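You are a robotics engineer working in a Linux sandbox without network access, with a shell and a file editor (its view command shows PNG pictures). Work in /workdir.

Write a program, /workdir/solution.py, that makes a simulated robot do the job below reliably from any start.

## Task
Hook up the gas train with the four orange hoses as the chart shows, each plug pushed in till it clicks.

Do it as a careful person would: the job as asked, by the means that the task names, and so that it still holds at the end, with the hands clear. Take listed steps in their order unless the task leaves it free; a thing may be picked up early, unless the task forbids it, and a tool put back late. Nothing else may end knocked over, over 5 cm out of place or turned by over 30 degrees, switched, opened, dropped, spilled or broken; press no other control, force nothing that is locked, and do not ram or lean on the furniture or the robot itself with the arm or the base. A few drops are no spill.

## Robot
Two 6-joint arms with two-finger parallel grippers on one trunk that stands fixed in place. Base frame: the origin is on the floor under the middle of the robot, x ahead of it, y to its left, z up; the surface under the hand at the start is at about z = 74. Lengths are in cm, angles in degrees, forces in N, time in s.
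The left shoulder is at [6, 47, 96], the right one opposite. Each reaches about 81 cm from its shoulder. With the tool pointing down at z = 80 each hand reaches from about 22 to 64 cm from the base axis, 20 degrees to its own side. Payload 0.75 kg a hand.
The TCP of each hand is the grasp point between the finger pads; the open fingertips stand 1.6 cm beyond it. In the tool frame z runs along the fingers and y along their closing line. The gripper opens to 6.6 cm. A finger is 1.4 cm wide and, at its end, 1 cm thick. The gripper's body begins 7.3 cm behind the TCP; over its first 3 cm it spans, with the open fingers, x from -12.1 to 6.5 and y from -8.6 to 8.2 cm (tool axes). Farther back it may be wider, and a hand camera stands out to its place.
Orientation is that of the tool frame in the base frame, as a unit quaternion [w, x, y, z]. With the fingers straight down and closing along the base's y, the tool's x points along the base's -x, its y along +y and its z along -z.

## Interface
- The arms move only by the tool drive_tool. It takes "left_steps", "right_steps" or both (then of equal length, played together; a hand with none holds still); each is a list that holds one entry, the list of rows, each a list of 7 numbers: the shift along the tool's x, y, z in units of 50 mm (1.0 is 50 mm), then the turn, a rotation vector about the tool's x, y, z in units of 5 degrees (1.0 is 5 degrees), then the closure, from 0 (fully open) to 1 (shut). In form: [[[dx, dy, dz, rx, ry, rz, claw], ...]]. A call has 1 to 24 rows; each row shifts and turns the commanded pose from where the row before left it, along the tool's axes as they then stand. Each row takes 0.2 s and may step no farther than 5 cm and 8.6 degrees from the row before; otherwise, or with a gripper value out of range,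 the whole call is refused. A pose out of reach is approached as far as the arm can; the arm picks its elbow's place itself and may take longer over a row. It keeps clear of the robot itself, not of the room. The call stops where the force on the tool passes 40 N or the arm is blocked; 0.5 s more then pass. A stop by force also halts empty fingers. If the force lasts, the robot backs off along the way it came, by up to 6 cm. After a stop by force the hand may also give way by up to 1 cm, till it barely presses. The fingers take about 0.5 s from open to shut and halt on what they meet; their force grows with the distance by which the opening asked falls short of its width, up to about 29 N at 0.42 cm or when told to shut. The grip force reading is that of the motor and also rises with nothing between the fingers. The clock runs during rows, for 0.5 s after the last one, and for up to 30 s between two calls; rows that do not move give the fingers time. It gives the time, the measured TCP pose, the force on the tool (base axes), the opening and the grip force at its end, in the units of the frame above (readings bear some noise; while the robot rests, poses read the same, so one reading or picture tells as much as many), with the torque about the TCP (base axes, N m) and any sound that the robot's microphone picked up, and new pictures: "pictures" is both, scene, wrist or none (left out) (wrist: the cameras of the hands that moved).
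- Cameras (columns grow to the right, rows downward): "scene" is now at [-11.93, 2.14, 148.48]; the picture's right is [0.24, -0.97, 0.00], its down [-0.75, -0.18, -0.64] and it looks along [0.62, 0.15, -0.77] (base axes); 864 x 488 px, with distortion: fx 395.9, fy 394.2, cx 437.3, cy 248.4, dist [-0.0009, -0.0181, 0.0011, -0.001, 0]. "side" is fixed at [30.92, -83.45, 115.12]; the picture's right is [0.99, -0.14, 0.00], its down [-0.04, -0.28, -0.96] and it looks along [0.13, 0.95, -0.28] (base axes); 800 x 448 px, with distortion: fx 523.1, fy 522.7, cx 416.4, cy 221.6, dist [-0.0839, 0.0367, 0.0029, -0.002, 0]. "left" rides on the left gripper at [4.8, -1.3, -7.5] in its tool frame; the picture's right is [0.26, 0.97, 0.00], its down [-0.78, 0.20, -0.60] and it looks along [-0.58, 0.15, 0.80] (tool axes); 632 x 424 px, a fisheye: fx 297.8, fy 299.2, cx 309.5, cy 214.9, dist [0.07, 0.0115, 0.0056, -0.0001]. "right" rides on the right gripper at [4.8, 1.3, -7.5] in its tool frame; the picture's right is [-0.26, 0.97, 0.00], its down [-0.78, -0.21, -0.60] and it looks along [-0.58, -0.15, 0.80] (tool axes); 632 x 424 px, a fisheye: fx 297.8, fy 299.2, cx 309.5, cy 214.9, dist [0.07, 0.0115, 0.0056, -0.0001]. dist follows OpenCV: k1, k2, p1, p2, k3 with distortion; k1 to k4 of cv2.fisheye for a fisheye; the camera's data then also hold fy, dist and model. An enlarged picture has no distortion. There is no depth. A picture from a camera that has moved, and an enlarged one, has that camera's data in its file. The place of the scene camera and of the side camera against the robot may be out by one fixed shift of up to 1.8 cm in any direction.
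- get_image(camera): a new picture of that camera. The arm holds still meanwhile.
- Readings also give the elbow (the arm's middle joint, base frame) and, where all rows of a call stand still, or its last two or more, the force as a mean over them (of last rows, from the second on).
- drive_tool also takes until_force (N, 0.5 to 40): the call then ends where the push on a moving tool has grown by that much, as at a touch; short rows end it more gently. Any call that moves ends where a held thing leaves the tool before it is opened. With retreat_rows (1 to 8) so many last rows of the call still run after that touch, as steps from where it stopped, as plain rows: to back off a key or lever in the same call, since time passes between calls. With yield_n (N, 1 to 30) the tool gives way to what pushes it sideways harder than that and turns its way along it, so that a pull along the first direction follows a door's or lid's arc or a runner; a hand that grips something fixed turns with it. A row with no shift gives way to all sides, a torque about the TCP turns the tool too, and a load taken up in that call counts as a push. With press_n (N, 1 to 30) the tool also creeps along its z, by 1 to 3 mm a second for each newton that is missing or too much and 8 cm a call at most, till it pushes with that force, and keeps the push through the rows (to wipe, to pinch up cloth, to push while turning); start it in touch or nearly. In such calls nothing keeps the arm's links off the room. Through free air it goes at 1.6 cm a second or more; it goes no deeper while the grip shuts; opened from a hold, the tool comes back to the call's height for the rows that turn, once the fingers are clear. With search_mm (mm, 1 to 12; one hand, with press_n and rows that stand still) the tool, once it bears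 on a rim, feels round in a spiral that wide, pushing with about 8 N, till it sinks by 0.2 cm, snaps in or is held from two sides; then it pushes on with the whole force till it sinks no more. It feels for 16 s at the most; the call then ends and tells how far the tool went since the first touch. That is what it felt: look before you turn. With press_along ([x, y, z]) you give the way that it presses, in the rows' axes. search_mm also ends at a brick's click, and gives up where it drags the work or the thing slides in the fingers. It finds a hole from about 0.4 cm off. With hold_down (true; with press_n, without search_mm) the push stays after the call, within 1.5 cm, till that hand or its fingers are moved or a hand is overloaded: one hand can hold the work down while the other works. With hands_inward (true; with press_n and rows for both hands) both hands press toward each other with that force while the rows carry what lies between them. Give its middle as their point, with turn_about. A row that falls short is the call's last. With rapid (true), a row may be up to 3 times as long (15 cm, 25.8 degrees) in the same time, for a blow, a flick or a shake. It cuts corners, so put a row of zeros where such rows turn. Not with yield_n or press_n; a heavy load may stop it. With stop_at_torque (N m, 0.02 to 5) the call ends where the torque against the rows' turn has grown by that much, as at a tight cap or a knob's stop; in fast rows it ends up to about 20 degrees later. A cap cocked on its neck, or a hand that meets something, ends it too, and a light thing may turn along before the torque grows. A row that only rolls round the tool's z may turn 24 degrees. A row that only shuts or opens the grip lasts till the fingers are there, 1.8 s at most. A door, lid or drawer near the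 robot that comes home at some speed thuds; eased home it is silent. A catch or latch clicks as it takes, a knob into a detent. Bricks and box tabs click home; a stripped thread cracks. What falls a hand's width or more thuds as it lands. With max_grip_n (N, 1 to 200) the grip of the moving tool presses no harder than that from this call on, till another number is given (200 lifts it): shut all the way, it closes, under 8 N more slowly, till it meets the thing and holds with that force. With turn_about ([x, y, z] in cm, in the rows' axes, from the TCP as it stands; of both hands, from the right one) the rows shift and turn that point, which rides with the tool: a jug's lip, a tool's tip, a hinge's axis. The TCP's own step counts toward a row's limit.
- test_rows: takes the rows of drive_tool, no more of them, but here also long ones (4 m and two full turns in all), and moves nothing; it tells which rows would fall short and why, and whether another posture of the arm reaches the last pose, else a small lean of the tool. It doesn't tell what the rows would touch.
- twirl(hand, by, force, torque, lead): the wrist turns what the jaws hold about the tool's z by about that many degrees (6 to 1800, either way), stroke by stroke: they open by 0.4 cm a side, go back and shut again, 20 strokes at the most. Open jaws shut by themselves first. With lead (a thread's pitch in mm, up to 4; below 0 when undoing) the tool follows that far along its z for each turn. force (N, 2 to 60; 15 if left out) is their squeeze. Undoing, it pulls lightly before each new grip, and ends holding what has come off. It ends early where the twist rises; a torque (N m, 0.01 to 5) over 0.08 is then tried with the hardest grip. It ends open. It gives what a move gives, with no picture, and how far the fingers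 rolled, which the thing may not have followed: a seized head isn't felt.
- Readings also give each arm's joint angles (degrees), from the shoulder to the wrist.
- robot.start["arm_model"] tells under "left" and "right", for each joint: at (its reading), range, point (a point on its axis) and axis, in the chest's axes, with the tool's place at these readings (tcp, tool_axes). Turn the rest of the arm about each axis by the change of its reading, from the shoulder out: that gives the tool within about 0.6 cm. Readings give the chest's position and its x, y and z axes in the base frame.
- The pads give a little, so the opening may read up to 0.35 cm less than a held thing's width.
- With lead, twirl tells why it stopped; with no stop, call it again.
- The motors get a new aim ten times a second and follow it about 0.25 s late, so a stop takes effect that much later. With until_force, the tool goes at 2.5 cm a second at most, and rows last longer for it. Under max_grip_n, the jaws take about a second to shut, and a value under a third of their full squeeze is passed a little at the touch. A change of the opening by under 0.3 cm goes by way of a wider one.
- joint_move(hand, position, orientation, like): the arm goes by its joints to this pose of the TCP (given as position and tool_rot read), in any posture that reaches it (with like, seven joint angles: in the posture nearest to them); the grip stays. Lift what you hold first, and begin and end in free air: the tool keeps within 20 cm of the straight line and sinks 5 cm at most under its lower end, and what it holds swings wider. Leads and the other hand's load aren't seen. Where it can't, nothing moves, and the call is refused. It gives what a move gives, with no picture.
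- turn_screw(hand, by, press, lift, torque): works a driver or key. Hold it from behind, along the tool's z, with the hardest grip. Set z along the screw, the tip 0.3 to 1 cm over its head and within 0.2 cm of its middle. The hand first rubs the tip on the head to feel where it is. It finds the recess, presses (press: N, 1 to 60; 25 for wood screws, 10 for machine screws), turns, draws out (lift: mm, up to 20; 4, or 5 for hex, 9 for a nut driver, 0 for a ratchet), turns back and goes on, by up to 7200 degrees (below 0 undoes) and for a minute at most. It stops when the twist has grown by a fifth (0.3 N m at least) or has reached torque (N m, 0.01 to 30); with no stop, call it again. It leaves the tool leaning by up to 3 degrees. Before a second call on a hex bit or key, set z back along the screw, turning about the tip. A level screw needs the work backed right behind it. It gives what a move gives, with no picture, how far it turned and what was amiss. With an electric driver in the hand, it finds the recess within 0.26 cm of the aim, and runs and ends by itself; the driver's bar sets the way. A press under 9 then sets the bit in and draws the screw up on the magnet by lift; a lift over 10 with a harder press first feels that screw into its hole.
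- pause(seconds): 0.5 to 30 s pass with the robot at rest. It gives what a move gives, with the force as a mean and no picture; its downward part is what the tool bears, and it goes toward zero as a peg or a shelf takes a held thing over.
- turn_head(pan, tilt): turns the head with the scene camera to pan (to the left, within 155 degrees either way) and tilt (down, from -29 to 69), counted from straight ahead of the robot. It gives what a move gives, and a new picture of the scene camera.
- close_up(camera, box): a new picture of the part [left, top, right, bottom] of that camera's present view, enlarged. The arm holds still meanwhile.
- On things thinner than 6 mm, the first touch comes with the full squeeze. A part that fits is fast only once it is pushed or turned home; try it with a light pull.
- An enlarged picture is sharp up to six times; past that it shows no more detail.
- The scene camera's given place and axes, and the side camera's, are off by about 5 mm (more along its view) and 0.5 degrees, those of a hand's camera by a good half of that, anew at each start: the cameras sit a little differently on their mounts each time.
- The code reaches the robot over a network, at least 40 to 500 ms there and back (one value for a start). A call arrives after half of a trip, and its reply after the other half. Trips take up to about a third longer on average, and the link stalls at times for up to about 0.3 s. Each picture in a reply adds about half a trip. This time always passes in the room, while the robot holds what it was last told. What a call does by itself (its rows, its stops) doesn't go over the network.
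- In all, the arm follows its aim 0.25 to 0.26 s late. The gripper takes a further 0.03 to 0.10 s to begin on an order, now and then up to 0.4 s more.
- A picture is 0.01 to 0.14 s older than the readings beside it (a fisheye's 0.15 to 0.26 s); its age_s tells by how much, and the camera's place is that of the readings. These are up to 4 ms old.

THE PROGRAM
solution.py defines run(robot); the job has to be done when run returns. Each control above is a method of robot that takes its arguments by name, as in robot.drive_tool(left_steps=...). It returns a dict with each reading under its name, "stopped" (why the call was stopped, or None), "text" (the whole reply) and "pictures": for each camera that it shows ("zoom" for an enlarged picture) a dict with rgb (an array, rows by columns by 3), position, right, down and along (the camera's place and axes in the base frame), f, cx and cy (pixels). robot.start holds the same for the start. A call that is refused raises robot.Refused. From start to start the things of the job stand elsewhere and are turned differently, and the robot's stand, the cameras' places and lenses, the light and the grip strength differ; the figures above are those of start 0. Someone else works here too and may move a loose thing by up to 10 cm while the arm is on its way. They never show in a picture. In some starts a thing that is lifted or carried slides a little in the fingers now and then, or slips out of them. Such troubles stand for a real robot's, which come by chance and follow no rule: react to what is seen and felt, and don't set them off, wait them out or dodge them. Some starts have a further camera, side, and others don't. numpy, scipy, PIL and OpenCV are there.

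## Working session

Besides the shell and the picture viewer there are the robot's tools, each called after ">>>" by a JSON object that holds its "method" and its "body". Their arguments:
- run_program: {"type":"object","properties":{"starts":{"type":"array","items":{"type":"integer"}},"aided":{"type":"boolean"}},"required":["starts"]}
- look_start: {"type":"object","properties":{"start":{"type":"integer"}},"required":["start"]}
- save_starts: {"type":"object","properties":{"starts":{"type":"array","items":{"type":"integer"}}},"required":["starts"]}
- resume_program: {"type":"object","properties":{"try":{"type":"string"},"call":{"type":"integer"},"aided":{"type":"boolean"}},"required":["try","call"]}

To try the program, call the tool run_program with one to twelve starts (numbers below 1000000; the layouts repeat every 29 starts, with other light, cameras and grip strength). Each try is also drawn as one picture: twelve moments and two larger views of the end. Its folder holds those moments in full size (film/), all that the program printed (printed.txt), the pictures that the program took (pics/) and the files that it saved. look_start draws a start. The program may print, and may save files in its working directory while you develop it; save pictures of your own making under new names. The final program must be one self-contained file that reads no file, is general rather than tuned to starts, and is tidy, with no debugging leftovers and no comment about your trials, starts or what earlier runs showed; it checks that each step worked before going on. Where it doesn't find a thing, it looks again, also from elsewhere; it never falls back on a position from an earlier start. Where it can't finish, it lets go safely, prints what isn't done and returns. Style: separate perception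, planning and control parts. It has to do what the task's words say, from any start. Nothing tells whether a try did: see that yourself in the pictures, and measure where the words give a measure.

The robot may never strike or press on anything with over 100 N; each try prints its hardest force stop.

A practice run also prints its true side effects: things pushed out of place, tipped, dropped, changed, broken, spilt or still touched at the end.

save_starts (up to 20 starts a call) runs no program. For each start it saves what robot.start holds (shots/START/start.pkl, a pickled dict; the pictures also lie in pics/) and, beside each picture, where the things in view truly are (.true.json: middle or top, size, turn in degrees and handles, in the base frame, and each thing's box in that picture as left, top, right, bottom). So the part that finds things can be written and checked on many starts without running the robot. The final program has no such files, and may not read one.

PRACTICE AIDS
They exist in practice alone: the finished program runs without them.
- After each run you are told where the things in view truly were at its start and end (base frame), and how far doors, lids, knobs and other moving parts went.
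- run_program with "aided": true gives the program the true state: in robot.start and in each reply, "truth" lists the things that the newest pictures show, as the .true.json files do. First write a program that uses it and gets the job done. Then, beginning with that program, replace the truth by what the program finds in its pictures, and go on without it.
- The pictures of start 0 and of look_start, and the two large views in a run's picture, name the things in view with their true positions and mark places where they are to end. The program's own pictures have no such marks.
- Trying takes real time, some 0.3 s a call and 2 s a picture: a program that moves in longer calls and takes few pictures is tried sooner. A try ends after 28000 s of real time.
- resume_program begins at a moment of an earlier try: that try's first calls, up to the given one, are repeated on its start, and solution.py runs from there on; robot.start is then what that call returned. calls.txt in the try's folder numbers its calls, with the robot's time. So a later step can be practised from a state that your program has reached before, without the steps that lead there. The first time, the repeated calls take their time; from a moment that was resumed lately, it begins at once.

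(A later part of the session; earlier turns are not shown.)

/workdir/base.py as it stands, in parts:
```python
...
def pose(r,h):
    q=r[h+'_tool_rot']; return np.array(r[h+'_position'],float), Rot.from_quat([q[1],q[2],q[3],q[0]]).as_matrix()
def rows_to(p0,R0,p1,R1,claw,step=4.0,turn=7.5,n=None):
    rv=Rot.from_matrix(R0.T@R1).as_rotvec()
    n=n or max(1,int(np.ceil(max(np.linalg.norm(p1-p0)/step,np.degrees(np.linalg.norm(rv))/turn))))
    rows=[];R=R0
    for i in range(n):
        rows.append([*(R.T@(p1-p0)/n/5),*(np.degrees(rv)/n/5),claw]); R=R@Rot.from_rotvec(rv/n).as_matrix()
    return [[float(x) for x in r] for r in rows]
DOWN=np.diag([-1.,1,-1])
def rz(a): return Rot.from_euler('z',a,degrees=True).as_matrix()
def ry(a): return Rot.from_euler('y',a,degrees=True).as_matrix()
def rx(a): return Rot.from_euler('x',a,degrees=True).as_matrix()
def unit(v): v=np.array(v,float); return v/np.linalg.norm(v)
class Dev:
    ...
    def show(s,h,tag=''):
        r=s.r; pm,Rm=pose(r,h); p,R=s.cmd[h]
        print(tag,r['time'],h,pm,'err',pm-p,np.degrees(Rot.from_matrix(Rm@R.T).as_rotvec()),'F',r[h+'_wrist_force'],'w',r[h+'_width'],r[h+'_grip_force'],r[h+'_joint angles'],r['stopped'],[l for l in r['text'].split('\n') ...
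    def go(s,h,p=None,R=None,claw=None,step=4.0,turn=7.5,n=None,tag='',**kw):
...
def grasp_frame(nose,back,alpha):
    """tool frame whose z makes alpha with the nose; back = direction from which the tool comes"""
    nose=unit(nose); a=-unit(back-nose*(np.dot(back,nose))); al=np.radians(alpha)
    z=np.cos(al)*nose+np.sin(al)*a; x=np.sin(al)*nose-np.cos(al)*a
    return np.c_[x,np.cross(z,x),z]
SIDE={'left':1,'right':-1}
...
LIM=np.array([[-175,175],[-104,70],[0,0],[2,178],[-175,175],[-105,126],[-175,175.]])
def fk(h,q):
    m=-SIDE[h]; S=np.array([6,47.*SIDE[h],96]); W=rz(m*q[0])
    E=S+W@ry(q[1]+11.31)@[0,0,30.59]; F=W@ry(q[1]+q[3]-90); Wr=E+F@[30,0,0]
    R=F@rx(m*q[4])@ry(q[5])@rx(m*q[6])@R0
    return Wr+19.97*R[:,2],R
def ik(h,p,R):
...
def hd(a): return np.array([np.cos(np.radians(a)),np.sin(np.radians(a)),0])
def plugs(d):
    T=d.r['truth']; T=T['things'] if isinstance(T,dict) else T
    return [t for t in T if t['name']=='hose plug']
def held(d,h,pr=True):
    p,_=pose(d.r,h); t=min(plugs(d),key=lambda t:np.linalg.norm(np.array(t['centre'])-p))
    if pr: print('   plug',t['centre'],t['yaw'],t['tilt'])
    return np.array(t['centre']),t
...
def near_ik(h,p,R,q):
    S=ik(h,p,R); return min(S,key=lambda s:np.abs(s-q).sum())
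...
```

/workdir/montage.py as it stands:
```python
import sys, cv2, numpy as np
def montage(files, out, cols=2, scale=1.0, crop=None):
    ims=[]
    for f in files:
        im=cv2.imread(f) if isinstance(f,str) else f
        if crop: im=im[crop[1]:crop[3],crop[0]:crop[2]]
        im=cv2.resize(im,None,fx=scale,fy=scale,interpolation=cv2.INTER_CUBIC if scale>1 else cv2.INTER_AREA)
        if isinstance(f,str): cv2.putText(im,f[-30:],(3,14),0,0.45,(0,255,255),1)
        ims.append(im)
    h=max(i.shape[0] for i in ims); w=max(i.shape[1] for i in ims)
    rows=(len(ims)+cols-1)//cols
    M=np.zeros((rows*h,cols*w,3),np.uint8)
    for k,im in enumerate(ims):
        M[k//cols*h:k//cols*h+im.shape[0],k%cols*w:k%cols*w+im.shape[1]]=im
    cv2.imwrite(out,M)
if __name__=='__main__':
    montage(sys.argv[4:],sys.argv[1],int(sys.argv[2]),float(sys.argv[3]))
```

>>> {"method": "resume_program", "body": {"try": "013_start6", "call": 54, "aided": true}}

```text
start 6: the program ran to its end; ended at 84 s after 12 calls; force stops 0; side effects: none; picture: runs/014_start6/film.png
truly, at the start (base frame, cm): orange hose middle [41.7, 7.8, 74.4]; hose plug middle [39.7, 23.2, 74.7], turned -173.0 degrees; hose plug middle [43.7, -7.6, 74.7], turned -173.0 degrees; orange hose middle [40.2, -6.9, 74.4]; hose plug middle [38.6, 8.6, 74.7], turned -174.0 degrees; hose plug middle [41.9, -22.3, 74.7], turned -174.0 degrees; orange hose middle [35.5, -10.4, 74.4]; hose plug middle [34.9, 5.1, 74.7], turned -178.0 degrees; hose plug middle [36.0, -25.9, 74.7], turned -178.0 degrees; orange hose middle [28.1, -14.7, 74.4]; hose plug middle [27.7, 0.8, 74.7], turned -178.0 degrees; hose plug middle [28.5, -30.2, 74.7], turned -178.0 degrees; ampoule case middle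 [38.5, 42.0, 74.9], turned -10.0 degrees
truly, at the end (base frame, cm): orange hose middle [41.7, 7.8, 74.4]; hose plug middle [39.7, 23.2, 74.7], turned -173.0 degrees; hose plug middle [43.7, -7.6, 74.7], turned -173.0 degrees; orange hose middle [40.2, -6.9, 74.4]; hose plug middle [38.6, 8.6, 74.7], turned -174.0 degrees; hose plug middle [41.9, -22.3, 74.7], turned -174.0 degrees; orange hose middle [59.9, -6.9, 91.2]; hose plug middle [66.4, -2.5, 79.3], turned 129.0 degrees; hose plug middle [52.5, -12.0, 90.8], turned 124.0 degrees; orange hose middle [28.1, -14.7, 74.4]; hose plug middle [27.7, 0.8, 74.7], turned -178.0 degrees; hose plug middle [28.5, -30.2, 74.7], turned -178.0 degrees; ampoule case middle [38.5, 42.0, 74.9], turned -10.0 degrees; brown mailer right inner wall middle [39.8, 51.3, 74.1], turned to 0.0 degrees (shut 90.0, open 0.0); brown mailer right wall top middle [39.8, 54.5, 74.1], turned to 0.0 degrees (shut 90.0, open 0.0); brown mailer right outer wall middle [39.8, 57.7, 74.1], turned to -0.0 degrees (shut 90.0, open 0.0)
truly, parts that move: brown mailer right inner wall turns from 90 (shut) to 0 (open) degrees: 0 at the start, 0 to 0 on the way, 0 at the end; brown mailer right wall top turns from 90 (shut) to 0 (open) degrees: 0 at the start, 0 to 0 on the way, 0 at the end; brown mailer right outer wall turns from 90 (shut) to 0 (open) degrees: -0 at the start, -0 to -0 on the way, -0 at the end
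 70.0 right [ 51.78 -12.57  92.44] err [0. 0. 0.] [0. 0. 0.] F [2.9, 0.5, 14.7] w 1.57 33.0 [49.2, 27.9, 0.0, 95.7, -78.6, 38.4, 103.3] None []
 71.0 right [ 51.78 -12.57  92.43] err [-0.11 -0.07 -0.46] [-0.04  0.52 -0.04] F [4.3, 3.2, 12.2] w 1.57 33.3 [49.2, 27.9, 0.0, 95.7, -78.5, 38.3, 103.2] None []
   plug [52.5, -12.0, 90.8] 96.0 2
 72.1 right [ 51.77 -12.57  92.44] err [-0.22 -0.13 -0.91] [-0.24  1.14 -0.03] F [4.0, 2.8, 8.0] w 1.57 33.0 [49.2, 27.9, 0.0, 95.7, -78.4, 38.3, 103.0] None []
   plug [52.5, -12.0, 90.8] 96.0 2
 73.2 right [ 51.76 -12.56  92.44] err [-0.33 -0.19 -1.36] [-0.39  1.66 -0.13] F [2.5, 0.6, 8.1] w 1.57 32.9 [49.2, 27.9, 0.0, 95.7, -78.3, 38.3, 102.9] None []
   plug [52.5, -12.0, 90.8] 96.0 1
 74.3 right [ 51.77 -12.57  92.43] err [-0.01  0.   -0.01] [0.14 0.11 0.21] F [4.1, 3.0, 13.2] w 1.57 32.6 [49.1, 27.8, 0.0, 95.8, -78.6, 38.1, 103.2] None []
   plug [52.5, -12.0, 90.8] 97.0 2
 76.1 right [ 51.81 -12.71  92.43] err [ 0.    0.05 -0.01] [ 0.26  0.26 -0.53] F [3.8, 4.5, 13.9] w 1.57 32.9 [46.1, 24.9, 0.0, 100.7, -86.4, 27.6, 104.4] None []
   plug [52.5, -12.0, 90.8] 105.0 1
[0.07, -0.2, -0.2]
 77.9 right [ 51.95 -12.88  92.47] err [0.08 0.06 0.03] [ 0.51  0.11 -0.85] F [5.4, 4.6, 12.6] w 1.57 33.1 [42.3, 22.9, 0.0, 104.3, -100.9, 16.9, 111.5] None []
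   plug [52.5, -12.0, 90.8] 115.0 1
[0.02, -0.33, -0.15]
 79.8 right [ 52.05 -12.87  92.58] err [0.09 0.24 0.14] [ 1.01 -0.44 -0.94] F [5.4, 4.0, 11.6] w 1.57 32.4 [38.2, 22.0, 0.0, 106.2, -143.1, 8.1, 145.8] None []
   plug [52.5, -12.0, 90.8] 124.0 2
[0.11, -0.27, -0.09]
 81.6 right [ 51.04 -13.38  90.01] err [-0.92 -0.27 -2.43] [-0.94  2.67 -0.15] F [0.3, 1.4, 1.2] w 2.95 0.1 [38.1, 23.2, 0.0, 107.9, -146.4, 6.9, 148.7] None []
    [39.7, 23.2, 74.7] -173.0 90
    [43.7, -7.6, 74.7] -173.0 90
    [38.6, 8.6, 74.7] -174.0 90
    [41.9, -22.3, 74.7] -174.0 90
    [66.5, -2.6, 79.3] 128.0 18
    [52.5, -12.0, 90.8] 124.0 1
    [27.7, 0.8, 74.7] -178.0 90
    [28.5, -30.2, 74.7] -178.0 90
 83.0 right [ 47.83 -15.83  91.84] err [-0.59 -0.42 -3.28] [-1.23  3.71 -0.67] F [3.4, 2.8, -2.8] w 2.96 0.1 [38.3, 15.1, 0.0, 116.2, -139.0, 6.4, 142.0] None []
    [39.7, 23.2, 74.7] -173.0 90
    [43.7, -7.6, 74.7] -173.0 90
    [38.6, 8.6, 74.7] -174.0 90
    [41.9, -22.3, 74.7] -174.0 90
    [66.4, -2.5, 79.3] 129.0 18
    [52.5, -12.0, 90.8] 124.0 1
    [27.7, 0.8, 74.7] -178.0 90
    [28.5, -30.2, 74.7] -178.0 90
```

```bash
cd /workdir; cat base.py > solution.py; cat >> solution.py <<'E'
def run(robot):
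    d=Dev(robot); h='right'; d.claw[h]=1; d.show=lambda *a:None
    d.cmd[h]=(np.array([38,-10,108.]),grasp_frame([0,0,-1.],np.array([-0.5,-1,0]),60))
    H=0; R=grasp_frame([0,0,-1.],-hd(H),60); P=np.array([36,-25,100.])
    def rep(tag):
        c,t=held(d,h,False); o=[np.array(t['centre']) for t in plugs(d) if t['centre'][2]>76 and np.linalg.norm(t['centre']-c)>1]
        print(tag,d.r['stopped'],d.r[h+'_joint angles'],'tilt',t['tilt'],[(round(np.degrees(np.arctan2(*(x-c)[1::-1]))-H),np.hypot(*(x-c)[:2]).round(1),(x-c)[2].round(1)) for x in o])
    def lean(t,a): return Rot.from_rotvec(np.radians(t)*hd(H+a+90)).as_matrix()@R
    d.go(h,P,R,pictures='scene'); rep('start')
    for t in (25,40,55):
        for a in (40,80,120):
            d.go(h,P,lean(t,a),turn=6,pictures='scene'); rep(f'lean {t} {a}')
        d.go(h,P,R,turn=6,pictures='scene'); rep('up')
        d.go(h,P,lean(50,20),turn=6); d.go(h,P,lean(50,-20),turn=6); d.go(h,P,R,turn=6,pictures='scene'); rep('reset')
E
```

```text
(no output)
```

>>> {"method": "resume_program", "body": {"try": "005_start6", "call": 19, "aided": true}}

```text
start 6: the program ran to its end; ended at 77 s after 22 calls; force stops 0; side effects: gt hose2 b is still touched; picture: runs/015_start6/film.png
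truly, at the start (base frame, cm): orange hose middle [41.7, 7.8, 74.4]; hose plug middle [39.7, 23.2, 74.7], turned -173.0 degrees; hose plug middle [43.7, -7.6, 74.7], turned -173.0 degrees; orange hose middle [40.2, -6.9, 74.4]; hose plug middle [38.6, 8.6, 74.7], turned -174.0 degrees; hose plug middle [41.9, -22.3, 74.7], turned -174.0 degrees; orange hose middle [35.5, -10.4, 74.4]; hose plug middle [34.9, 5.1, 74.7], turned -178.0 degrees; hose plug middle [36.0, -25.9, 74.7], turned -178.0 degrees; orange hose middle [28.1, -14.7, 74.4]; hose plug middle [27.7, 0.8, 74.7], turned -178.0 degrees; hose plug middle [28.5, -30.2, 74.7], turned -178.0 degrees; ampoule case middle [38.5, 42.0, 74.9], turned -10.0 degrees
truly, at the end (base frame, cm): orange hose middle [41.7, 7.8, 74.4]; hose plug middle [39.7, 23.2, 74.7], turned -173.0 degrees; hose plug middle [43.7, -7.6, 74.7], turned -173.0 degrees; orange hose middle [40.2, -6.9, 74.4]; hose plug middle [38.6, 8.6, 74.7], turned -174.0 degrees; hose plug middle [41.9, -22.3, 74.7], turned -174.0 degrees; orange hose middle [45.2, -24.1, 97.8]; hose plug middle [50.4, -23.7, 84.7], turned 108.0 degrees; hose plug middle [36.8, -24.7, 98.6], turned 90.0 degrees; orange hose middle [28.1, -14.7, 74.4]; hose plug middle [27.7, 0.8, 74.7], turned -178.0 degrees; hose plug middle [28.5, -30.2, 74.7], turned -178.0 degrees; ampoule case middle [38.5, 42.0, 74.9], turned -10.0 degrees; brown mailer right inner wall middle [39.8, 51.3, 74.1], turned to 0.0 degrees (shut 90.0, open 0.0); brown mailer right wall top middle [39.8, 54.5, 74.1], turned to 0.0 degrees (shut 90.0, open 0.0); brown mailer right outer wall middle [39.8, 57.7, 74.1], turned to -0.0 degrees (shut 90.0, open 0.0)
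truly, parts that move: brown mailer right inner wall turns from 90 (shut) to 0 (open) degrees: 0 at the start, 0 to 0 on the way, 0 at the end; brown mailer right wall top turns from 90 (shut) to 0 (open) degrees: 0 at the start, 0 to 0 on the way, 0 at the end; brown mailer right outer wall turns from 90 (shut) to 0 (open) degrees: -0 at the start, -0 to -0 on the way, -0 at the end
start None [60.1, -10.3, 0.0, 133.4, -76.5, 51.2, 110.0] tilt 3 [(2, np.float64(18.4), np.float64(-10.0))]
lean 25 40 None [57.0, -5.5, 0.0, 119.1, -47.8, 61.3, 70.5] tilt 25 [(27, np.float64(16.1), np.float64(-15.4))]
lean 25 80 None [62.8, -3.2, 0.0, 124.7, -67.1, 65.4, 84.3] tilt 23 [(28, np.float64(16.3), np.float64(-14.1))]
lean 25 120 None [66.1, -0.8, 0.0, 133.6, -87.6, 69.0, 108.1] tilt 22 [(80, np.float64(21.6), np.float64(-9.0))]
up None [60.7, -9.5, 0.0, 133.8, -76.9, 51.4, 110.4] tilt 3 [(39, np.float64(20.9), np.float64(-7.0))]
reset None [59.9, -10.9, 0.0, 133.6, -76.0, 50.9, 109.9] tilt 4 [(17, np.float64(17.2), np.float64(-11.4))]
lean 40 40 None [54.8, 0.2, 0.0, 109.2, -38.2, 72.4, 54.0] tilt 41 [(31, np.float64(15.6), np.float64(-18.0))]
lean 40 80 None [64.2, 1.5, 0.0, 120.4, -65.8, 73.7, 71.9] tilt 38 [(65, np.float64(16.8), np.float64(-16.9))]
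lean 40 120 None [67.5, 5.1, 0.0, 134.7, -94.3, 78.3, 105.3] tilt 36 [(98, np.float64(16.5), np.float64(-16.1))]
up None [60.5, -9.8, 0.0, 134.3, -76.5, 51.4, 110.1] tilt 4 [(38, np.float64(15.3), np.float64(-12.8))]
reset None [60.1, -10.5, 0.0, 133.4, -75.6, 51.0, 109.8] tilt 5 [(6, np.float64(14.3), np.float64(-13.6))]
lean 55 40 None [53.3, 7.3, 0.0, 99.3, -33.0, 85.2, 41.8] tilt 56 [(24, np.float64(17.2), np.float64(-19.1))]
lean 55 80 None [65.1, 7.3, 0.0, 116.4, -65.9, 81.9, 60.4] tilt 54 [(65, np.float64(16.3), np.float64(-19.5))]
lean 55 120 None [68.1, 11.8, 0.0, 135.5, -100.7, 87.6, 102.1] tilt 51 [(94, np.float64(16.8), np.float64(-18.1))]
up None [60.7, -9.5, 0.0, 134.3, -76.6, 51.7, 110.0] tilt 4 [(40, np.float64(15.8), np.float64(-12.5))]
reset None [60.1, -10.9, 0.0, 133.7, -75.8, 50.7, 109.7] tilt 6 [(6, np.float64(14.4), np.float64(-13.7))]
```

```bash
cd /workdir; cat base.py > solution.py; cat >> solution.py <<'E'
def run(robot):
    d=Dev(robot); h='right'; d.claw[h]=1; d.show=lambda *a:None
    d.cmd[h]=(np.array([38,-10,108.]),grasp_frame([0,0,-1.],np.array([-0.5,-1,0]),60))
    H=0; R=grasp_frame([0,0,-1.],-hd(H),60); P=np.array([40,-22,116.])
    def rep(tag):
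        c,t=held(d,h,False); o=[np.array(t['centre']) for t in plugs(d) if t['centre'][2]>76 and np.linalg.norm(t['centre']-c)>1]
        print(tag,d.r['stopped'],'tilt',t['tilt'],[np.array((np.degrees(np.arctan2(*(x-c)[1::-1]))-H,np.hypot(*(x-c)[:2]),(x-c)[2])).round(1) for x in o])
    def lean(t,a): return Rot.from_rotvec(np.radians(t)*hd(H+a+90)).as_matrix()@R
    d.go(h,[38,-10,116]); robot.turn_head(pan=-10,tilt=40)
    d.go(h,P,R,pictures='scene'); rep('start')
    def L(t,a): d.go(h,P,lean(t,a),turn=5,pictures='scene'); rep(f'lean {t} {a}')
    for t,a in ((10,90),(20,90),(40,90),(40,130),(20,130),(10,130),(5,130),(0,0),(10,-90),(0,0),(50,90),(80,110),(110,110),(80,110),(40,110),(10,110),(0,0)):
        L(t,a)
    robot.pause(seconds=10); d.go(h,pictures='scene'); rep('later')
E
```

```text
(no output)
```

>>> {"method": "resume_program", "body": {"try": "005_start6", "call": 19, "aided": true}}

```text
start 6: the program ran to its end; ended at 74 s after 22 calls; force stops 0; side effects: gt hose2 b is still touched; picture: runs/016_start6/film.png
truly, at the start (base frame, cm): orange hose middle [41.7, 7.8, 74.4]; hose plug middle [39.7, 23.2, 74.7], turned -173.0 degrees; hose plug middle [43.7, -7.6, 74.7], turned -173.0 degrees; orange hose middle [40.2, -6.9, 74.4]; hose plug middle [38.6, 8.6, 74.7], turned -174.0 degrees; hose plug middle [41.9, -22.3, 74.7], turned -174.0 degrees; orange hose middle [35.5, -10.4, 74.4]; hose plug middle [34.9, 5.1, 74.7], turned -178.0 degrees; hose plug middle [36.0, -25.9, 74.7], turned -178.0 degrees; orange hose middle [28.1, -14.7, 74.4]; hose plug middle [27.7, 0.8, 74.7], turned -178.0 degrees; hose plug middle [28.5, -30.2, 74.7], turned -178.0 degrees; ampoule case middle [38.5, 42.0, 74.9],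 turned -10.0 degrees
truly, at the end (base frame, cm): orange hose middle [41.7, 7.8, 74.4]; hose plug middle [39.7, 23.2, 74.7], turned -173.0 degrees; hose plug middle [43.7, -7.6, 74.7], turned -173.0 degrees; orange hose middle [40.2, -6.9, 74.4]; hose plug middle [38.6, 8.6, 74.7], turned -174.0 degrees; hose plug middle [41.9, -22.3, 74.7], turned -174.0 degrees; orange hose middle [49.5, -18.2, 114.1]; hose plug middle [56.6, -15.2, 102.2], turned 126.0 degrees; hose plug middle [40.8, -21.6, 113.9], turned 102.0 degrees; orange hose middle [28.1, -14.7, 74.4]; hose plug middle [27.7, 0.8, 74.7], turned -178.0 degrees; hose plug middle [28.5, -30.2, 74.7], turned -178.0 degrees; ampoule case middle [38.5, 42.0, 74.9], turned -10.0 degrees; brown mailer right inner wall middle [39.8, 51.3, 74.1], turned to 0.0 degrees (shut 90.0, open 0.0); brown mailer right wall top middle [39.8, 54.5, 74.1], turned to 0.0 degrees (shut 90.0, open 0.0); brown mailer right outer wall middle [39.8, 57.7, 74.1], turned to -0.0 degrees (shut 90.0, open 0.0)
truly, parts that move: brown mailer right inner wall turns from 90 (shut) to 0 (open) degrees: 0 at the start, 0 to 0 on the way, 0 at the end; brown mailer right wall top turns from 90 (shut) to 0 (open) degrees: 0 at the start, 0 to 0 on the way, 0 at the end; brown mailer right outer wall turns from 90 (shut) to 0 (open) degrees: -0 at the start, -0 to -0 on the way, -0 at the end
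start None tilt 3 [array([ -4.8,  17.9, -10.4])]
lean 10 90 None tilt 8 [array([ 21.1,  18.3, -10.7])]
lean 20 90 None tilt 18 [array([ 38.1,  17.2, -12.9])]
lean 40 90 None tilt 38 [array([ 79.2,  18.6, -15.3])]
lean 40 130 None tilt 37 [array([103.8,  18.8, -14.2])]
lean 20 130 None tilt 18 [array([ 79.5,  19.2, -10.7])]
lean 10 130 None tilt 8 [array([ 67.2,  18.3, -10.3])]
lean 5 130 None tilt 3 [array([ 40.5,  17.9, -10.6])]
lean 0 0 None tilt 3 [array([ 16.8,  17.3, -11.1])]
lean 10 -90 None tilt 11 [array([  2.6,  17.4, -11. ])]
lean 0 0 None tilt 3 [array([ -8. ,  17.3, -11.1])]
lean 50 90 None tilt 48 [array([ 69.9,  18.3, -16.9])]
lean 80 110 None tilt 78 [array([ 99.2,  15.7, -22.2])]
lean 110 110 None tilt 107 [array([ 94.6,  12.5, -26.1])]
lean 80 110 None tilt 79 [array([ 91.4,  15.9, -22.1])]
lean 40 110 None tilt 39 [array([ 84.6,  18.1, -15.5])]
lean 10 110 None tilt 9 [array([ 51.1,  18.6, -11.3])]
lean 0 0 None tilt 4 [array([ 24.3,  18. , -11.2])]
later None tilt 4 [array([ 22.4,  17.1, -11.8])]
```

```bash
cd /workdir; cat base.py > solution.py; cat >> solution.py <<'E'
def run(robot):
    d=Dev(robot); d.show=lambda *a:None
    d.go('left',[30,45,106]); d.go('right',[30,-45,106]); robot.turn_head(pan=0,tilt=45)
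    def rep(h,tag,H):
        c,t=held(d,h,False); o=[np.array(t['centre']) for t in plugs(d) if t['centre'][2]>78 and np.linalg.norm(t['centre']-c)>1]
        print(h,tag,d.r['stopped'],d.r[h+'_width'],'tilt',t['tilt'],[np.array((np.degrees(np.arctan2(*(x-c)[1::-1]))-H,np.hypot(*(x-c)[:2]),(x-c)[2])).round(1) for x in o])
    for h,c,yaw,roll in (('right',[36.0,-25.9,74.75],2,110),('right',[28.5,-30.2,74.75],2,0),('left',[38.6,8.6,74.75],6,110),('left',[39.7,23.2,74.75],7,0)):
        s=SIDE[h]; c=np.array(c); nose=hd(90*s+yaw)
        R=grasp_frame(nose,np.array([0,0,1.]),60); z=R[:,2]; g=c-1.3*z
        d.go(h,g+[0,0,12],R,claw=0.45); d.go(h,g+[0,0,2]); d.go(h,g+[0,0,-1.0],until_force=6,step=0.5)
        p,_=pose(d.r,h); d.cmd[h]=(np.r_[g[:2],p[2]-0.9],R); d.go(h,d.cmd[h][0]+[0,0,0.5]); d.go(h,claw=1)
        d.go(h,g+[0,-4*s,14],step=2)
        P=np.array([40,22*s,104.]); d.go(h,P+[0,0,-6],grasp_frame([0,s,0],np.array([0,0,1.]),60))
        if roll:
            for a in (40,80,roll): R=grasp_frame([0,s,0],ry(-a)@[0,0,1.],60); d.go(h,P,R)
            P=P+[0,0,12]; R=rx(-90*s)@R; d.go(h,P,R)
        else:
            P=P+[0,0,12]; R=rx(-90*s)@d.cmd[h][1]; d.go(h,P,R); R=rz(40*s)@R; d.go(h,P,R)
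        H=np.degrees(np.arctan2(R[1,2],R[0,2]))
        for i in range(2): robot.pause(seconds=2); d.go(h,pictures='scene'); rep(h,f'roll {roll} H {H:.0f}',H)
        d.go(h,[36,36*s,100],grasp_frame([0,s,0],np.array([0,0,1.]),60)); d.go(h,[30,60*s,90]); d.go(h,[30,62*s,80]); d.go(h,claw=0); d.go(h,[30,45*s,106],DOWN)
E
```

```text
(no output)
```

>>> {"method": "run_program", "body": {"starts": [6], "aided": true}}

```text
start 6: the program ran to its end; ended at 164 s after 79 calls; force stops 1, the hardest at 42 N; side effects: gt hose0 a on the floor; gt hose0 b on the floor; gt hose2 a on the floor; gt hose2 b on the floor; gt hose3 a on the floor; gt hose3 b on the floor; picture: runs/017_start6/film.png
truly, at the start (base frame, cm): orange hose middle [41.7, 7.8, 74.4]; hose plug middle [39.7, 23.2, 74.7], turned -173.0 degrees; hose plug middle [43.7, -7.6, 74.7], turned -173.0 degrees; orange hose middle [40.2, -6.9, 74.4]; hose plug middle [38.6, 8.6, 74.7], turned -174.0 degrees; hose plug middle [41.9, -22.3, 74.7], turned -174.0 degrees; orange hose middle [35.5, -10.4, 74.4]; hose plug middle [34.9, 5.1, 74.7], turned -178.0 degrees; hose plug middle [36.0, -25.9, 74.7], turned -178.0 degrees; orange hose middle [28.1, -14.7, 74.4]; hose plug middle [27.7, 0.8, 74.7], turned -178.0 degrees; hose plug middle [28.5, -30.2, 74.7], turned -178.0 degrees; ampoule case middle [38.5, 42.0, 74.9], turned -10.0 degrees
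truly, at the end (base frame, cm): orange hose middle [8.3, 51.0, 0.5]; hose plug middle [-3.2, 40.7, 1.0], turned 129.0 degrees; hose plug middle [19.8, 61.4, 0.8], turned 132.0 degrees; orange hose middle [40.6, -6.8, 74.4]; hose plug middle [39.7, 8.7, 74.7], turned -177.0 degrees; hose plug middle [42.1, -22.2, 74.7], turned -173.0 degrees; orange hose middle [31.4, -37.5, 0.4]; hose plug middle [34.6, -52.5, 0.7], turned 18.0 degrees; hose plug middle [31.9, -22.1, 0.7], turned -13.0 degrees; orange hose middle [24.4, -32.7, 0.6]; hose plug middle [27.0, -48.0, 0.7], turned 8.0 degrees; hose plug middle [20.3, -17.8, 0.8], turned 21.0 degrees; ampoule case middle [38.5, 42.0, 74.9], turned -10.0 degrees; brown mailer right inner wall middle [41.0, 51.5, 74.2], turned to 0.0 degrees (shut 90.0, open 0.0); brown mailer right front ear middle [32.8, 58.8, 74.2], turned to 0.1 degrees (shut 90.0, open 0.0); brown mailer right wall top middle [41.0, 54.7, 74.2], turned to 0.0 degrees (shut 90.0, open 0.0)
truly, parts that move: brown mailer right inner wall turns from 90 (shut) to 0 (open) degrees: 0 at the start, 0 to 0 on the way, 0 at the end; brown mailer right wall top turns from 90 (shut) to 0 (open) degrees: 0 at the start, 0 to 0 on the way, 0 at the end; brown mailer right front ear turns from 90 (shut) to 0 (open) degrees: -0 at the start, -0 to 0.2 on the way, 0.1 at the end; brown mailer right outer wall turns from 90 (shut) to 0 (open) degrees: -0 at the start, -0 to -0 on the way, 0 at the end; brown mailer front wall turns from 90 (shut) to 0 (open) degrees: 0 at the start, 0 to 0 on the way, -0 at the end
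right roll 110 H -20 None 1.59 tilt 1 [array([76.2, 20. , -6.7])]
right roll 110 H -20 None 1.59 tilt 1 [array([76.3, 19.5, -7.3])]
right roll 0 H 50 None 1.37 tilt 7 [array([ -0.9,  17.9, -10.7])]
right roll 0 H 50 None 1.37 tilt 7 [array([ -2.5,  17.8, -10.9])]
left roll 110 H 20 None 0.01 tilt 90 []
left roll 110 H 20 None 0.01 tilt 90 []
left roll 0 H -50 None 1.56 tilt 7 [array([-37. ,  17.3, -10.3])]
left roll 0 H -50 None 1.56 tilt 7 [array([-37.7,  17.2, -10.5])]
```

```bash
cd /workdir; cat >> base.py <<'E'
def onto(a,b):
    a=unit(a);b=unit(b);c=np.cross(a,b);n=np.linalg.norm(c)
    return np.eye(3) if n<1e-9 else Rot.from_rotvec(c/n*np.arctan2(n,a@b)).as_matrix()
def tumble(h,q0,R0,gs,ps):
    """orientations with gravity gs[k] in the tool frame, yaw free"""
    G=[R0.T@[0,0,-1.]];P=[fk(h,q0)[0]]
    for g,p in zip(gs,ps):
        g0,p0=G[-1],P[-1]; rv=Rot.from_matrix(onto(g0,g)).as_rotvec(); n=max(1,int(np.degrees(np.linalg.norm(rv))/10+.99),int(np.linalg.norm(p-p0)/3))
        for i in range(1,n+1): G.append(Rot.from_rotvec(rv*i/n).apply(g0)); P.append(p0+(p-p0)*i/n)
    S=[(0,q0,0,[])]; R=R0
    for g,p in zip(G[1:],P[1:]):
        R=onto(R@g,[0,0,-1.])@R; N=[]
        for y in range(-360,360,10):
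            for q in ik(h,p,rz(y)@R):
                mg=np.minimum(q-LIM[:,0],LIM[:,1]-q)[[0,1,3,4,5,6]].min()
                if mg<4 or abs(q[5])<15: continue
                c=[(s[0]+((q-s[1])**2).sum()/100+20/mg,q,y,s[3]+[(p,rz(y)@R,q)]) for s in S if abs(y-s[2])<=30 and np.abs(q-s[1]).max()<45]
                if c: N.append(min(c,key=lambda t:t[0]))
        S=N
    return min(S,key=lambda t:t[0])[3]
def follow(d,h,path,**kw):
    p0,R0=d.cmd[h]; rows=[]
    for p,R,*_ in path: rows+=rows_to(p0,R0,p,R,d.claw[h],4,7.5); p0,R0=p,R
    for i in range(0,len(rows),24):
        d.r=d.robot.drive_tool(**{h+'_steps':[rows[i:i+24]]},**(kw if i+24>=len(rows) else {}))
        if d.r['stopped']: print('STOP',d.r['stopped'])
    d.cmd[h]=(p0,R0)
NOSE=np.array([.866,0,.5]); AWAY=np.array([-.5,0,.866])
def gdir(lean,az):
    """gravity in the tool frame: lean 0 = nose down; az counterclockwise from above when nose down"""
    dd=Rot.from_rotvec(-NOSE*np.radians(az)).apply(AWAY); return np.cos(np.radians(lean))*NOSE+np.sin(np.radians(lean))*dd
E
cat base.py > solution.py; cat >> solution.py <<'E'
def run(robot):
    d=Dev(robot); h='right'; d.claw[h]=1; d.show=lambda *a:None
    d.cmd[h]=(np.array([38,-10,108.]),grasp_frame([0,0,-1.],np.array([-0.5,-1,0]),60))
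    def rep(tag):
        R=d.cmd[h][1]; H=np.degrees(np.arctan2(R[1,2],R[0,2]))
        c,t=held(d,h,False); o=[np.array(t['centre']) for t in plugs(d) if t['centre'][2]>76 and np.linalg.norm(t['centre']-c)>1]
        print(tag,d.r['stopped'],'H',round(H),'tilt',t['tilt'],[np.array((np.degrees(np.arctan2(*(x-c)[1::-1]))-H,np.hypot(*(x-c)[:2]),(x-c)[2])).round(1) for x in o])
    P=np.array([38,-20,116.]); d.go(h,[38,-10,116]); robot.turn_head(pan=-10,tilt=40); d.go(h,P)
    for seq in ([(90,0),(165,0),(165,120),(90,120),(0,0)],[(90,120),(165,120),(165,0),(90,0),(0,0)],[(90,0),(140,0),(140,60),(140,120),(90,120),(0,0)],[(90,120),(140,120),(140,150),(90,150),(0,0)]):
        q=near_ik(h,*d.cmd[h],np.array(d.r[h+'_joint angles']))
        path=tumble(h,q,d.cmd[h][1],[gdir(*s) for s in seq],[P]*len(seq))
        follow(d,h,path); print(path[-1][2],d.r[h+'_joint angles'])
        for i in range(2): robot.pause(seconds=3); d.go(h,pictures='scene'); rep(seq)
E
python3 - <<'E'
exec(open('/workdir/base.py').read())
h='right';P=np.array([38,-20,116.]);R=grasp_frame([0,0,-1.],np.array([-0.5,-1,0]),60)
q=near_ik(h,P,R,np.array([41.7,-3.8,0,111,50,24,-59]))
for seq in ([(90,0),(165,0),(165,120),(90,120),(0,0)],[(90,120),(165,120),(165,0),(90,0),(0,0)],[(90,0),(140,0),(140,60),(140,120),(90,120),(0,0)],[(90,120),(140,120),(140,150),(90,150),(0,0)]):
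    path=tumble(h,q,R,[gdir(*s) for s in seq],[P]*len(seq)); _,R,q=path[-1]
    print(np.array([x[2] for x in path[::5]]).round())
E
```

```text
[[  24.  -11.    0.   96.   41.   63.  -58.]
 [  40.   18.    0.   46.   -0.  116.  -83.]
 [  61.   11.    0.   70.  -50.  102.  -92.]
 [  68.   15.    0.   93.  -91.  105.  -73.]
 [  61.   13.    0.  121. -131.  105.  -18.]
 [  60.    6.    0.  127. -135.   95.   49.]
 [  68.    3.    0.  111.  -99.   87.   65.]
 [  65.   -5.    0.   99.  -65.   74.   77.]]
[[  65.   -5.    0.   99.  -65.   74.   77.]
 [  68.    3.    0.  111.  -99.   87.   65.]
 [  60.    6.    0.  127. -135.   95.   49.]
 [  61.   13.    0.  121. -131.  105.  -18.]
 [  68.   15.    0.   93.  -91.  105.  -73.]
 [  61.   11.    0.   70.  -50.  102.  -92.]
 [  40.   18.    0.   46.   -0.  116.  -93.]
 [  19.   15.    0.   65.   51.  107.  -91.]]
[[  19.   15.    0.   65.   51.  107.  -91.]
 [  40.   18.    0.   46.   -0.  116.  -93.]
 [  61.   11.    0.   71.  -51.  102.  -92.]
 [  68.   12.    0.   92.  -85.  102.  -58.]
 [  64.   18.    0.  108. -116.  110.  -16.]
 [  63.    9.    0.  120. -123.   98.   47.]
 [  69.    6.    0.  102.  -90.   92.   67.]
 [  64.   -4.    0.   94.  -59.   77.   83.]]
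[[  66.   -1.    0.   95.  -66.   81.   80.]
 [  68.    7.    0.  106.  -96.   94.   63.]
 [  61.    9.    0.  124. -131.   99.   43.]
 [  45.   17.    0.  127. -169.  115.   27.]
 [  58.   18.    0.  118. -137.  113.   85.]
 [  68.   11.    0.  100.  -93.   99.   91.]]
```

>>> {"method": "resume_program", "body": {"try": "005_start6", "call": 19, "aided": true}}

```text
start 6: the program ran to its end; ended at 141 s after 33 calls; force stops 0; side effects: gt hose2 b is still touched; picture: runs/018_start6/film.png
truly, at the start (base frame, cm): orange hose middle [41.7, 7.8, 74.4]; hose plug middle [39.7, 23.2, 74.7], turned -173.0 degrees; hose plug middle [43.7, -7.6, 74.7], turned -173.0 degrees; orange hose middle [40.2, -6.9, 74.4]; hose plug middle [38.6, 8.6, 74.7], turned -174.0 degrees; hose plug middle [41.9, -22.3, 74.7], turned -174.0 degrees; orange hose middle [35.5, -10.4, 74.4]; hose plug middle [34.9, 5.1, 74.7], turned -178.0 degrees; hose plug middle [36.0, -25.9, 74.7], turned -178.0 degrees; orange hose middle [28.1, -14.7, 74.4]; hose plug middle [27.7, 0.8, 74.7], turned -178.0 degrees; hose plug middle [28.5, -30.2, 74.7], turned -178.0 degrees; ampoule case middle [38.5, 42.0, 74.9], turned -10.0 degrees
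truly, at the end (base frame, cm): orange hose middle [41.7, 7.8, 74.4]; hose plug middle [39.7, 23.2, 74.7], turned -173.0 degrees; hose plug middle [43.7, -7.6, 74.7], turned -173.0 degrees; orange hose middle [40.2, -6.9, 74.4]; hose plug middle [38.6, 8.6, 74.7], turned -174.0 degrees; hose plug middle [41.9, -22.3, 74.7], turned -174.0 degrees; orange hose middle [47.8, -18.9, 114.3]; hose plug middle [55.6, -17.8, 102.5], turned 124.0 degrees; hose plug middle [38.8, -20.0, 113.8], turned 72.0 degrees; orange hose middle [28.1, -14.7, 74.4]; hose plug middle [27.7, 0.8, 74.7], turned -178.0 degrees; hose plug middle [28.5, -30.2, 74.7], turned -178.0 degrees; ampoule case middle [38.5, 42.0, 74.9], turned -10.0 degrees; brown mailer right inner wall middle [39.8, 51.3, 74.1], turned to 0.0 degrees (shut 90.0, open 0.0); brown mailer right wall top middle [39.8, 54.5, 74.1], turned to 0.0 degrees (shut 90.0, open 0.0); brown mailer right outer wall middle [39.8, 57.7, 74.1], turned to -0.0 degrees (shut 90.0, open 0.0)
truly, parts that move: brown mailer right inner wall turns from 90 (shut) to 0 (open) degrees: 0 at the start, 0 to 0 on the way, 0 at the end; brown mailer right wall top turns from 90 (shut) to 0 (open) degrees: 0 at the start, 0 to 0 on the way, 0 at the end; brown mailer right outer wall turns from 90 (shut) to 0 (open) degrees: -0 at the start, -0 to -0 on the way, -0 at the end
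[ 62.57  -7.44   0.    98.47 -58.29  70.02  79.16] [63.0, -6.6, 0.0, 98.9, -58.6, 71.0, 78.6]
[(90, 0), (165, 0), (165, 120), (90, 120), (0, 0)] None H -5 tilt 2 [array([ 29.1,  17. , -10.9])]
[(90, 0), (165, 0), (165, 120), (90, 120), (0, 0)] None H -5 tilt 2 [array([ 29. ,  17.1, -10.9])]
[ 16.84  14.87   0.    70.29  60.09 106.78 -94.14] [17.1, 15.3, 0.0, 69.6, 59.2, 106.7, -93.3]
[(90, 120), (165, 120), (165, 0), (90, 0), (0, 0)] None H 123 tilt 2 [array([ 21.5,  16.9, -11.4])]
[(90, 120), (165, 120), (165, 0), (90, 0), (0, 0)] None H 123 tilt 2 [array([ 18.3,  16.9, -11.3])]
[ 63.76  -3.58   0.    94.21 -59.34  77.37  83.31] [64.4, -2.4, 0.0, 94.5, -59.6, 78.4, 82.8]
[(90, 0), (140, 0), (140, 60), (140, 120), (90, 120), (0, 0)] None H -12 tilt 2 [array([ 32.8,  16.9, -11.4])]
[(90, 0), (140, 0), (140, 60), (140, 120), (90, 120), (0, 0)] None H -12 tilt 2 [array([ 29.8,  17. , -11.3])]
[ 64.55   3.96   0.    85.13 -60.    90.23  89.09] [65.1, 5.0, 0.0, 85.8, -60.5, 90.8, 89.5]
[(90, 120), (140, 120), (140, 150), (90, 150), (0, 0)] None H -25 tilt 3 [array([ 32.7,  16.8, -11.4])]
[(90, 120), (140, 120), (140, 150), (90, 150), (0, 0)] None H -25 tilt 3 [array([ 32.7,  16.9, -11.3])]
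```

```bash
cd /workdir; ls runs/017_start6/pics | grep png | tr '\n' ' '; rm -f v/a.png; python3 - <<'E'
from montage import montage
import glob,cv2
f=sorted(glob.glob('runs/017_start6/pics/*scene.png'))
g=sorted(glob.glob('runs/018_start6/pics/*scene.png'))
ims=[cv2.imread(x)[0:400,150:750] for x in (f[3],f[5],f[9],g[-1])]
montage(ims,'v/a.png',2,1.2)
E
```

```text
000_left.png 000_right.png 000_scene.png 000_side.png 003_scene.png 020_scene.png 022_scene.png 043_scene.png 045_scene.png 069_scene.png 071_scene.png 091_scene.png 093_scene.png 
```

View /workdir/v/a.png

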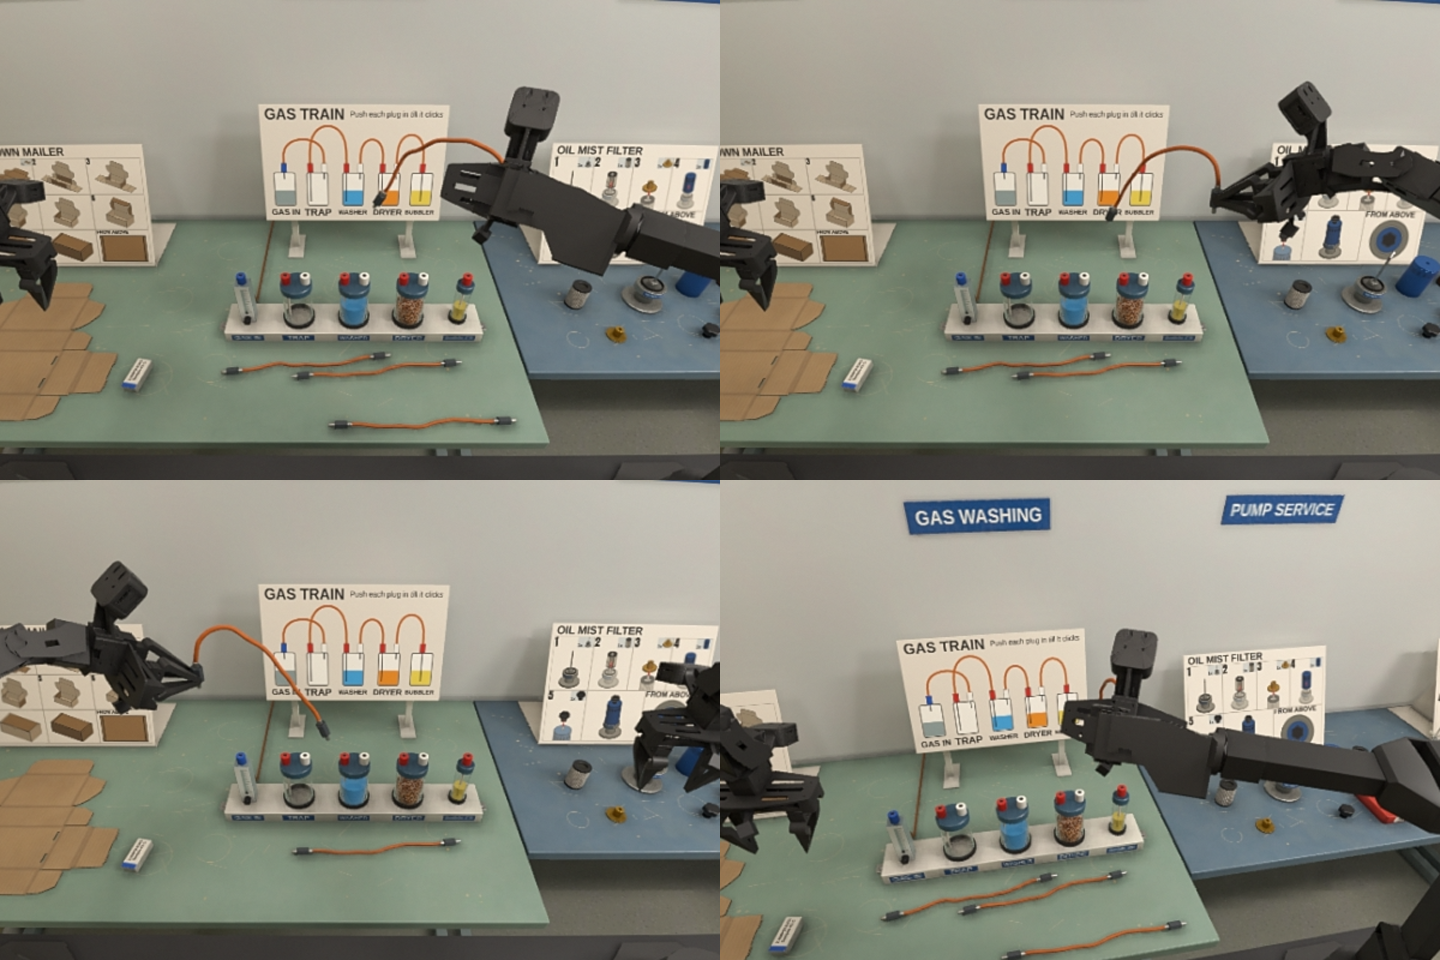

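```bash
cd /workdir; cat base.py > solution.py; cat >> solution.py <<'E'
def run(robot):
    d=Dev(robot); h='right'; d.claw[h]=1; d.show=lambda *a:None
    d.cmd[h]=(np.array([38,-10,108.]),grasp_frame([0,0,-1.],np.array([-0.5,-1,0]),60))
    H=0; R=grasp_frame([0,0,-1.],-hd(H),60); P=np.array([40,-22,116.])
    def rep(tag):
        c,t=held(d,h,False); o=[np.array(t['centre']) for t in plugs(d) if t['centre'][2]>76 and np.linalg.norm(t['centre']-c)>1]
        print(tag,d.r['stopped'],'tilt',t['tilt'],[np.array((np.degrees(np.arctan2(*(x-c)[1::-1]))-H,np.hypot(*(x-c)[:2]),(x-c)[2])).round(1) for x in o])
    def lean(t,a): return Rot.from_rotvec(np.radians(t)*hd(H+a+90)).as_matrix()@R
    d.go(h,[38,-10,116]); robot.turn_head(pan=-10,tilt=40)
    d.go(h,P,R,pictures='scene'); rep('start')
    def L(t,a,w): d.go(h,P,lean(t,a),turn=5); robot.pause(seconds=w); d.go(h,pictures='scene'); rep(f'lean {t} {a} {w}')
    for t,a,w in ((40,90,1),(40,140,2),(40,140,15),(40,140,15),(0,0,3),(40,100,1),(40,150,30),(0,0,3),(40,110,1),(40,150,30),(0,0,3),(0,0,20)):
        L(t,a,w)
E
```

```text
(no output)
```

>>> {"method": "resume_program", "body": {"try": "005_start6", "call": 19, "aided": true}}

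```text
start 6: the program ran to its end; ended at 203 s after 39 calls; force stops 0; side effects: gt hose2 b is still touched; picture: runs/019_start6/film.png
truly, at the start (base frame, cm): orange hose middle [41.7, 7.8, 74.4]; hose plug middle [39.7, 23.2, 74.7], turned -173.0 degrees; hose plug middle [43.7, -7.6, 74.7], turned -173.0 degrees; orange hose middle [40.2, -6.9, 74.4]; hose plug middle [38.6, 8.6, 74.7], turned -174.0 degrees; hose plug middle [41.9, -22.3, 74.7], turned -174.0 degrees; orange hose middle [35.5, -10.4, 74.4]; hose plug middle [34.9, 5.1, 74.7], turned -178.0 degrees; hose plug middle [36.0, -25.9, 74.7], turned -178.0 degrees; orange hose middle [28.1, -14.7, 74.4]; hose plug middle [27.7, 0.8, 74.7], turned -178.0 degrees; hose plug middle [28.5, -30.2, 74.7], turned -178.0 degrees; ampoule case middle [38.5, 42.0, 74.9], turned -10.0 degrees
truly, at the end (base frame, cm): orange hose middle [41.7, 7.8, 74.4]; hose plug middle [39.7, 23.2, 74.7], turned -173.0 degrees; hose plug middle [43.7, -7.6, 74.7], turned -173.0 degrees; orange hose middle [40.2, -6.9, 74.4]; hose plug middle [38.6, 8.6, 74.7], turned -174.0 degrees; hose plug middle [41.9, -22.3, 74.7], turned -174.0 degrees; orange hose middle [48.4, -16.5, 114.2]; hose plug middle [54.7, -12.0, 102.1], turned 149.0 degrees; hose plug middle [40.8, -21.6, 114.1], turned 103.0 degrees; orange hose middle [28.1, -14.7, 74.4]; hose plug middle [27.7, 0.8, 74.7], turned -178.0 degrees; hose plug middle [28.5, -30.2, 74.7], turned -178.0 degrees; ampoule case middle [38.5, 42.0, 74.9], turned -10.0 degrees; brown mailer right inner wall middle [39.8, 51.3, 74.1], turned to 0.0 degrees (shut 90.0, open 0.0); brown mailer right wall top middle [39.8, 54.5, 74.1], turned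 to 0.0 degrees (shut 90.0, open 0.0); brown mailer right outer wall middle [39.8, 57.7, 74.1], turned to -0.0 degrees (shut 90.0, open 0.0)
truly, parts that move: brown mailer right inner wall turns from 90 (shut) to 0 (open) degrees: 0 at the start, 0 to 0 on the way, 0 at the end; brown mailer right wall top turns from 90 (shut) to 0 (open) degrees: 0 at the start, 0 to 0 on the way, 0 at the end; brown mailer right outer wall turns from 90 (shut) to 0 (open) degrees: -0 at the start, -0 to -0 on the way, -0 at the end
start None tilt 3 [array([-7.4, 18.6, -9.7])]
lean 40 90 1 None tilt 38 [array([ 69.3,  18.4, -15.3])]
lean 40 140 2 None tilt 37 [array([112.2,  18.8, -13.9])]
lean 40 140 15 None tilt 37 [array([112.3,  18.7, -14. ])]
lean 40 140 15 None tilt 37 [array([112.6,  18.7, -13.9])]
lean 0 0 3 None tilt 3 [array([ 11.7,  17.3, -11.1])]
lean 40 100 1 None tilt 38 [array([ 74.9,  17.6, -15.7])]
lean 40 150 30 None tilt 38 [array([122.8,  18.4, -14.6])]
lean 0 0 3 None tilt 2 [array([ 29. ,  17.1, -11.6])]
lean 40 110 1 None tilt 38 [array([ 84.4,  18.5, -15.3])]
lean 40 150 30 None tilt 38 [array([119. ,  18.2, -14.9])]
lean 0 0 3 None tilt 1 [array([ 35.4,  16.9, -11.8])]
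lean 0 0 20 None tilt 2 [array([ 34.6,  16.9, -12. ])]
```

```bash
cd /workdir; cat base.py > solution.py; cat >> solution.py <<'E'
def run(robot):
    d=Dev(robot); h='right'; d.claw[h]=1; d.show=lambda *a:None
    d.cmd[h]=(np.array([35.87,-24.5,76.19]),grasp_frame(unit([0.035,-1,0]),np.array([0,0,1.]),60))
    def rep(tag):
        R=d.cmd[h][1]; H=np.degrees(np.arctan2(R[1,2],R[0,2]))
        c,t=held(d,h,False); o=[np.array(t['centre']) for t in plugs(d) if t['centre'][2]>76 and np.linalg.norm(t['centre']-c)>1]
        print(tag,d.r['stopped'],'H',round(H),'tilt',t['tilt'],[np.array((np.degrees(np.arctan2(*(x-c)[1::-1]))-H,np.hypot(*(x-c)[:2]),(x-c)[2])).round(1) for x in o])
    robot.turn_head(pan=-10,tilt=40)
    d.go(h,[35.8,-24,81],step=2)
    d.go(h,[35.8,-23,86],rx(-20)@d.cmd[h][1],step=2)
    q=near_ik(h,*d.cmd[h],np.array(d.r[h+'_joint angles']))
    seq=[((135,0),[35,-20,96]),((165,0),[35,-18,108]),((165,120),[35,-20,110]),((90,120),[35,-22,114]),((0,0),[38,-22,116])]
    path=tumble(h,q,d.cmd[h][1],[gdir(*s) for s,p in seq],[np.array(p,float) for s,p in seq])
    print(np.array([x[2] for x in path[::4]]).round())
    follow(d,h,path); print(path[-1][2],d.r[h+'_joint angles'])
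    for i in range(2): robot.pause(seconds=1.5); d.go(h,pictures='scene'); rep('')
    p,R=d.cmd[h]; d.go(h,p+[6,6,-2],rz(40)@R); d.go(h,p,R,pictures='scene'); rep('')
E
```

```text
(no output)
```

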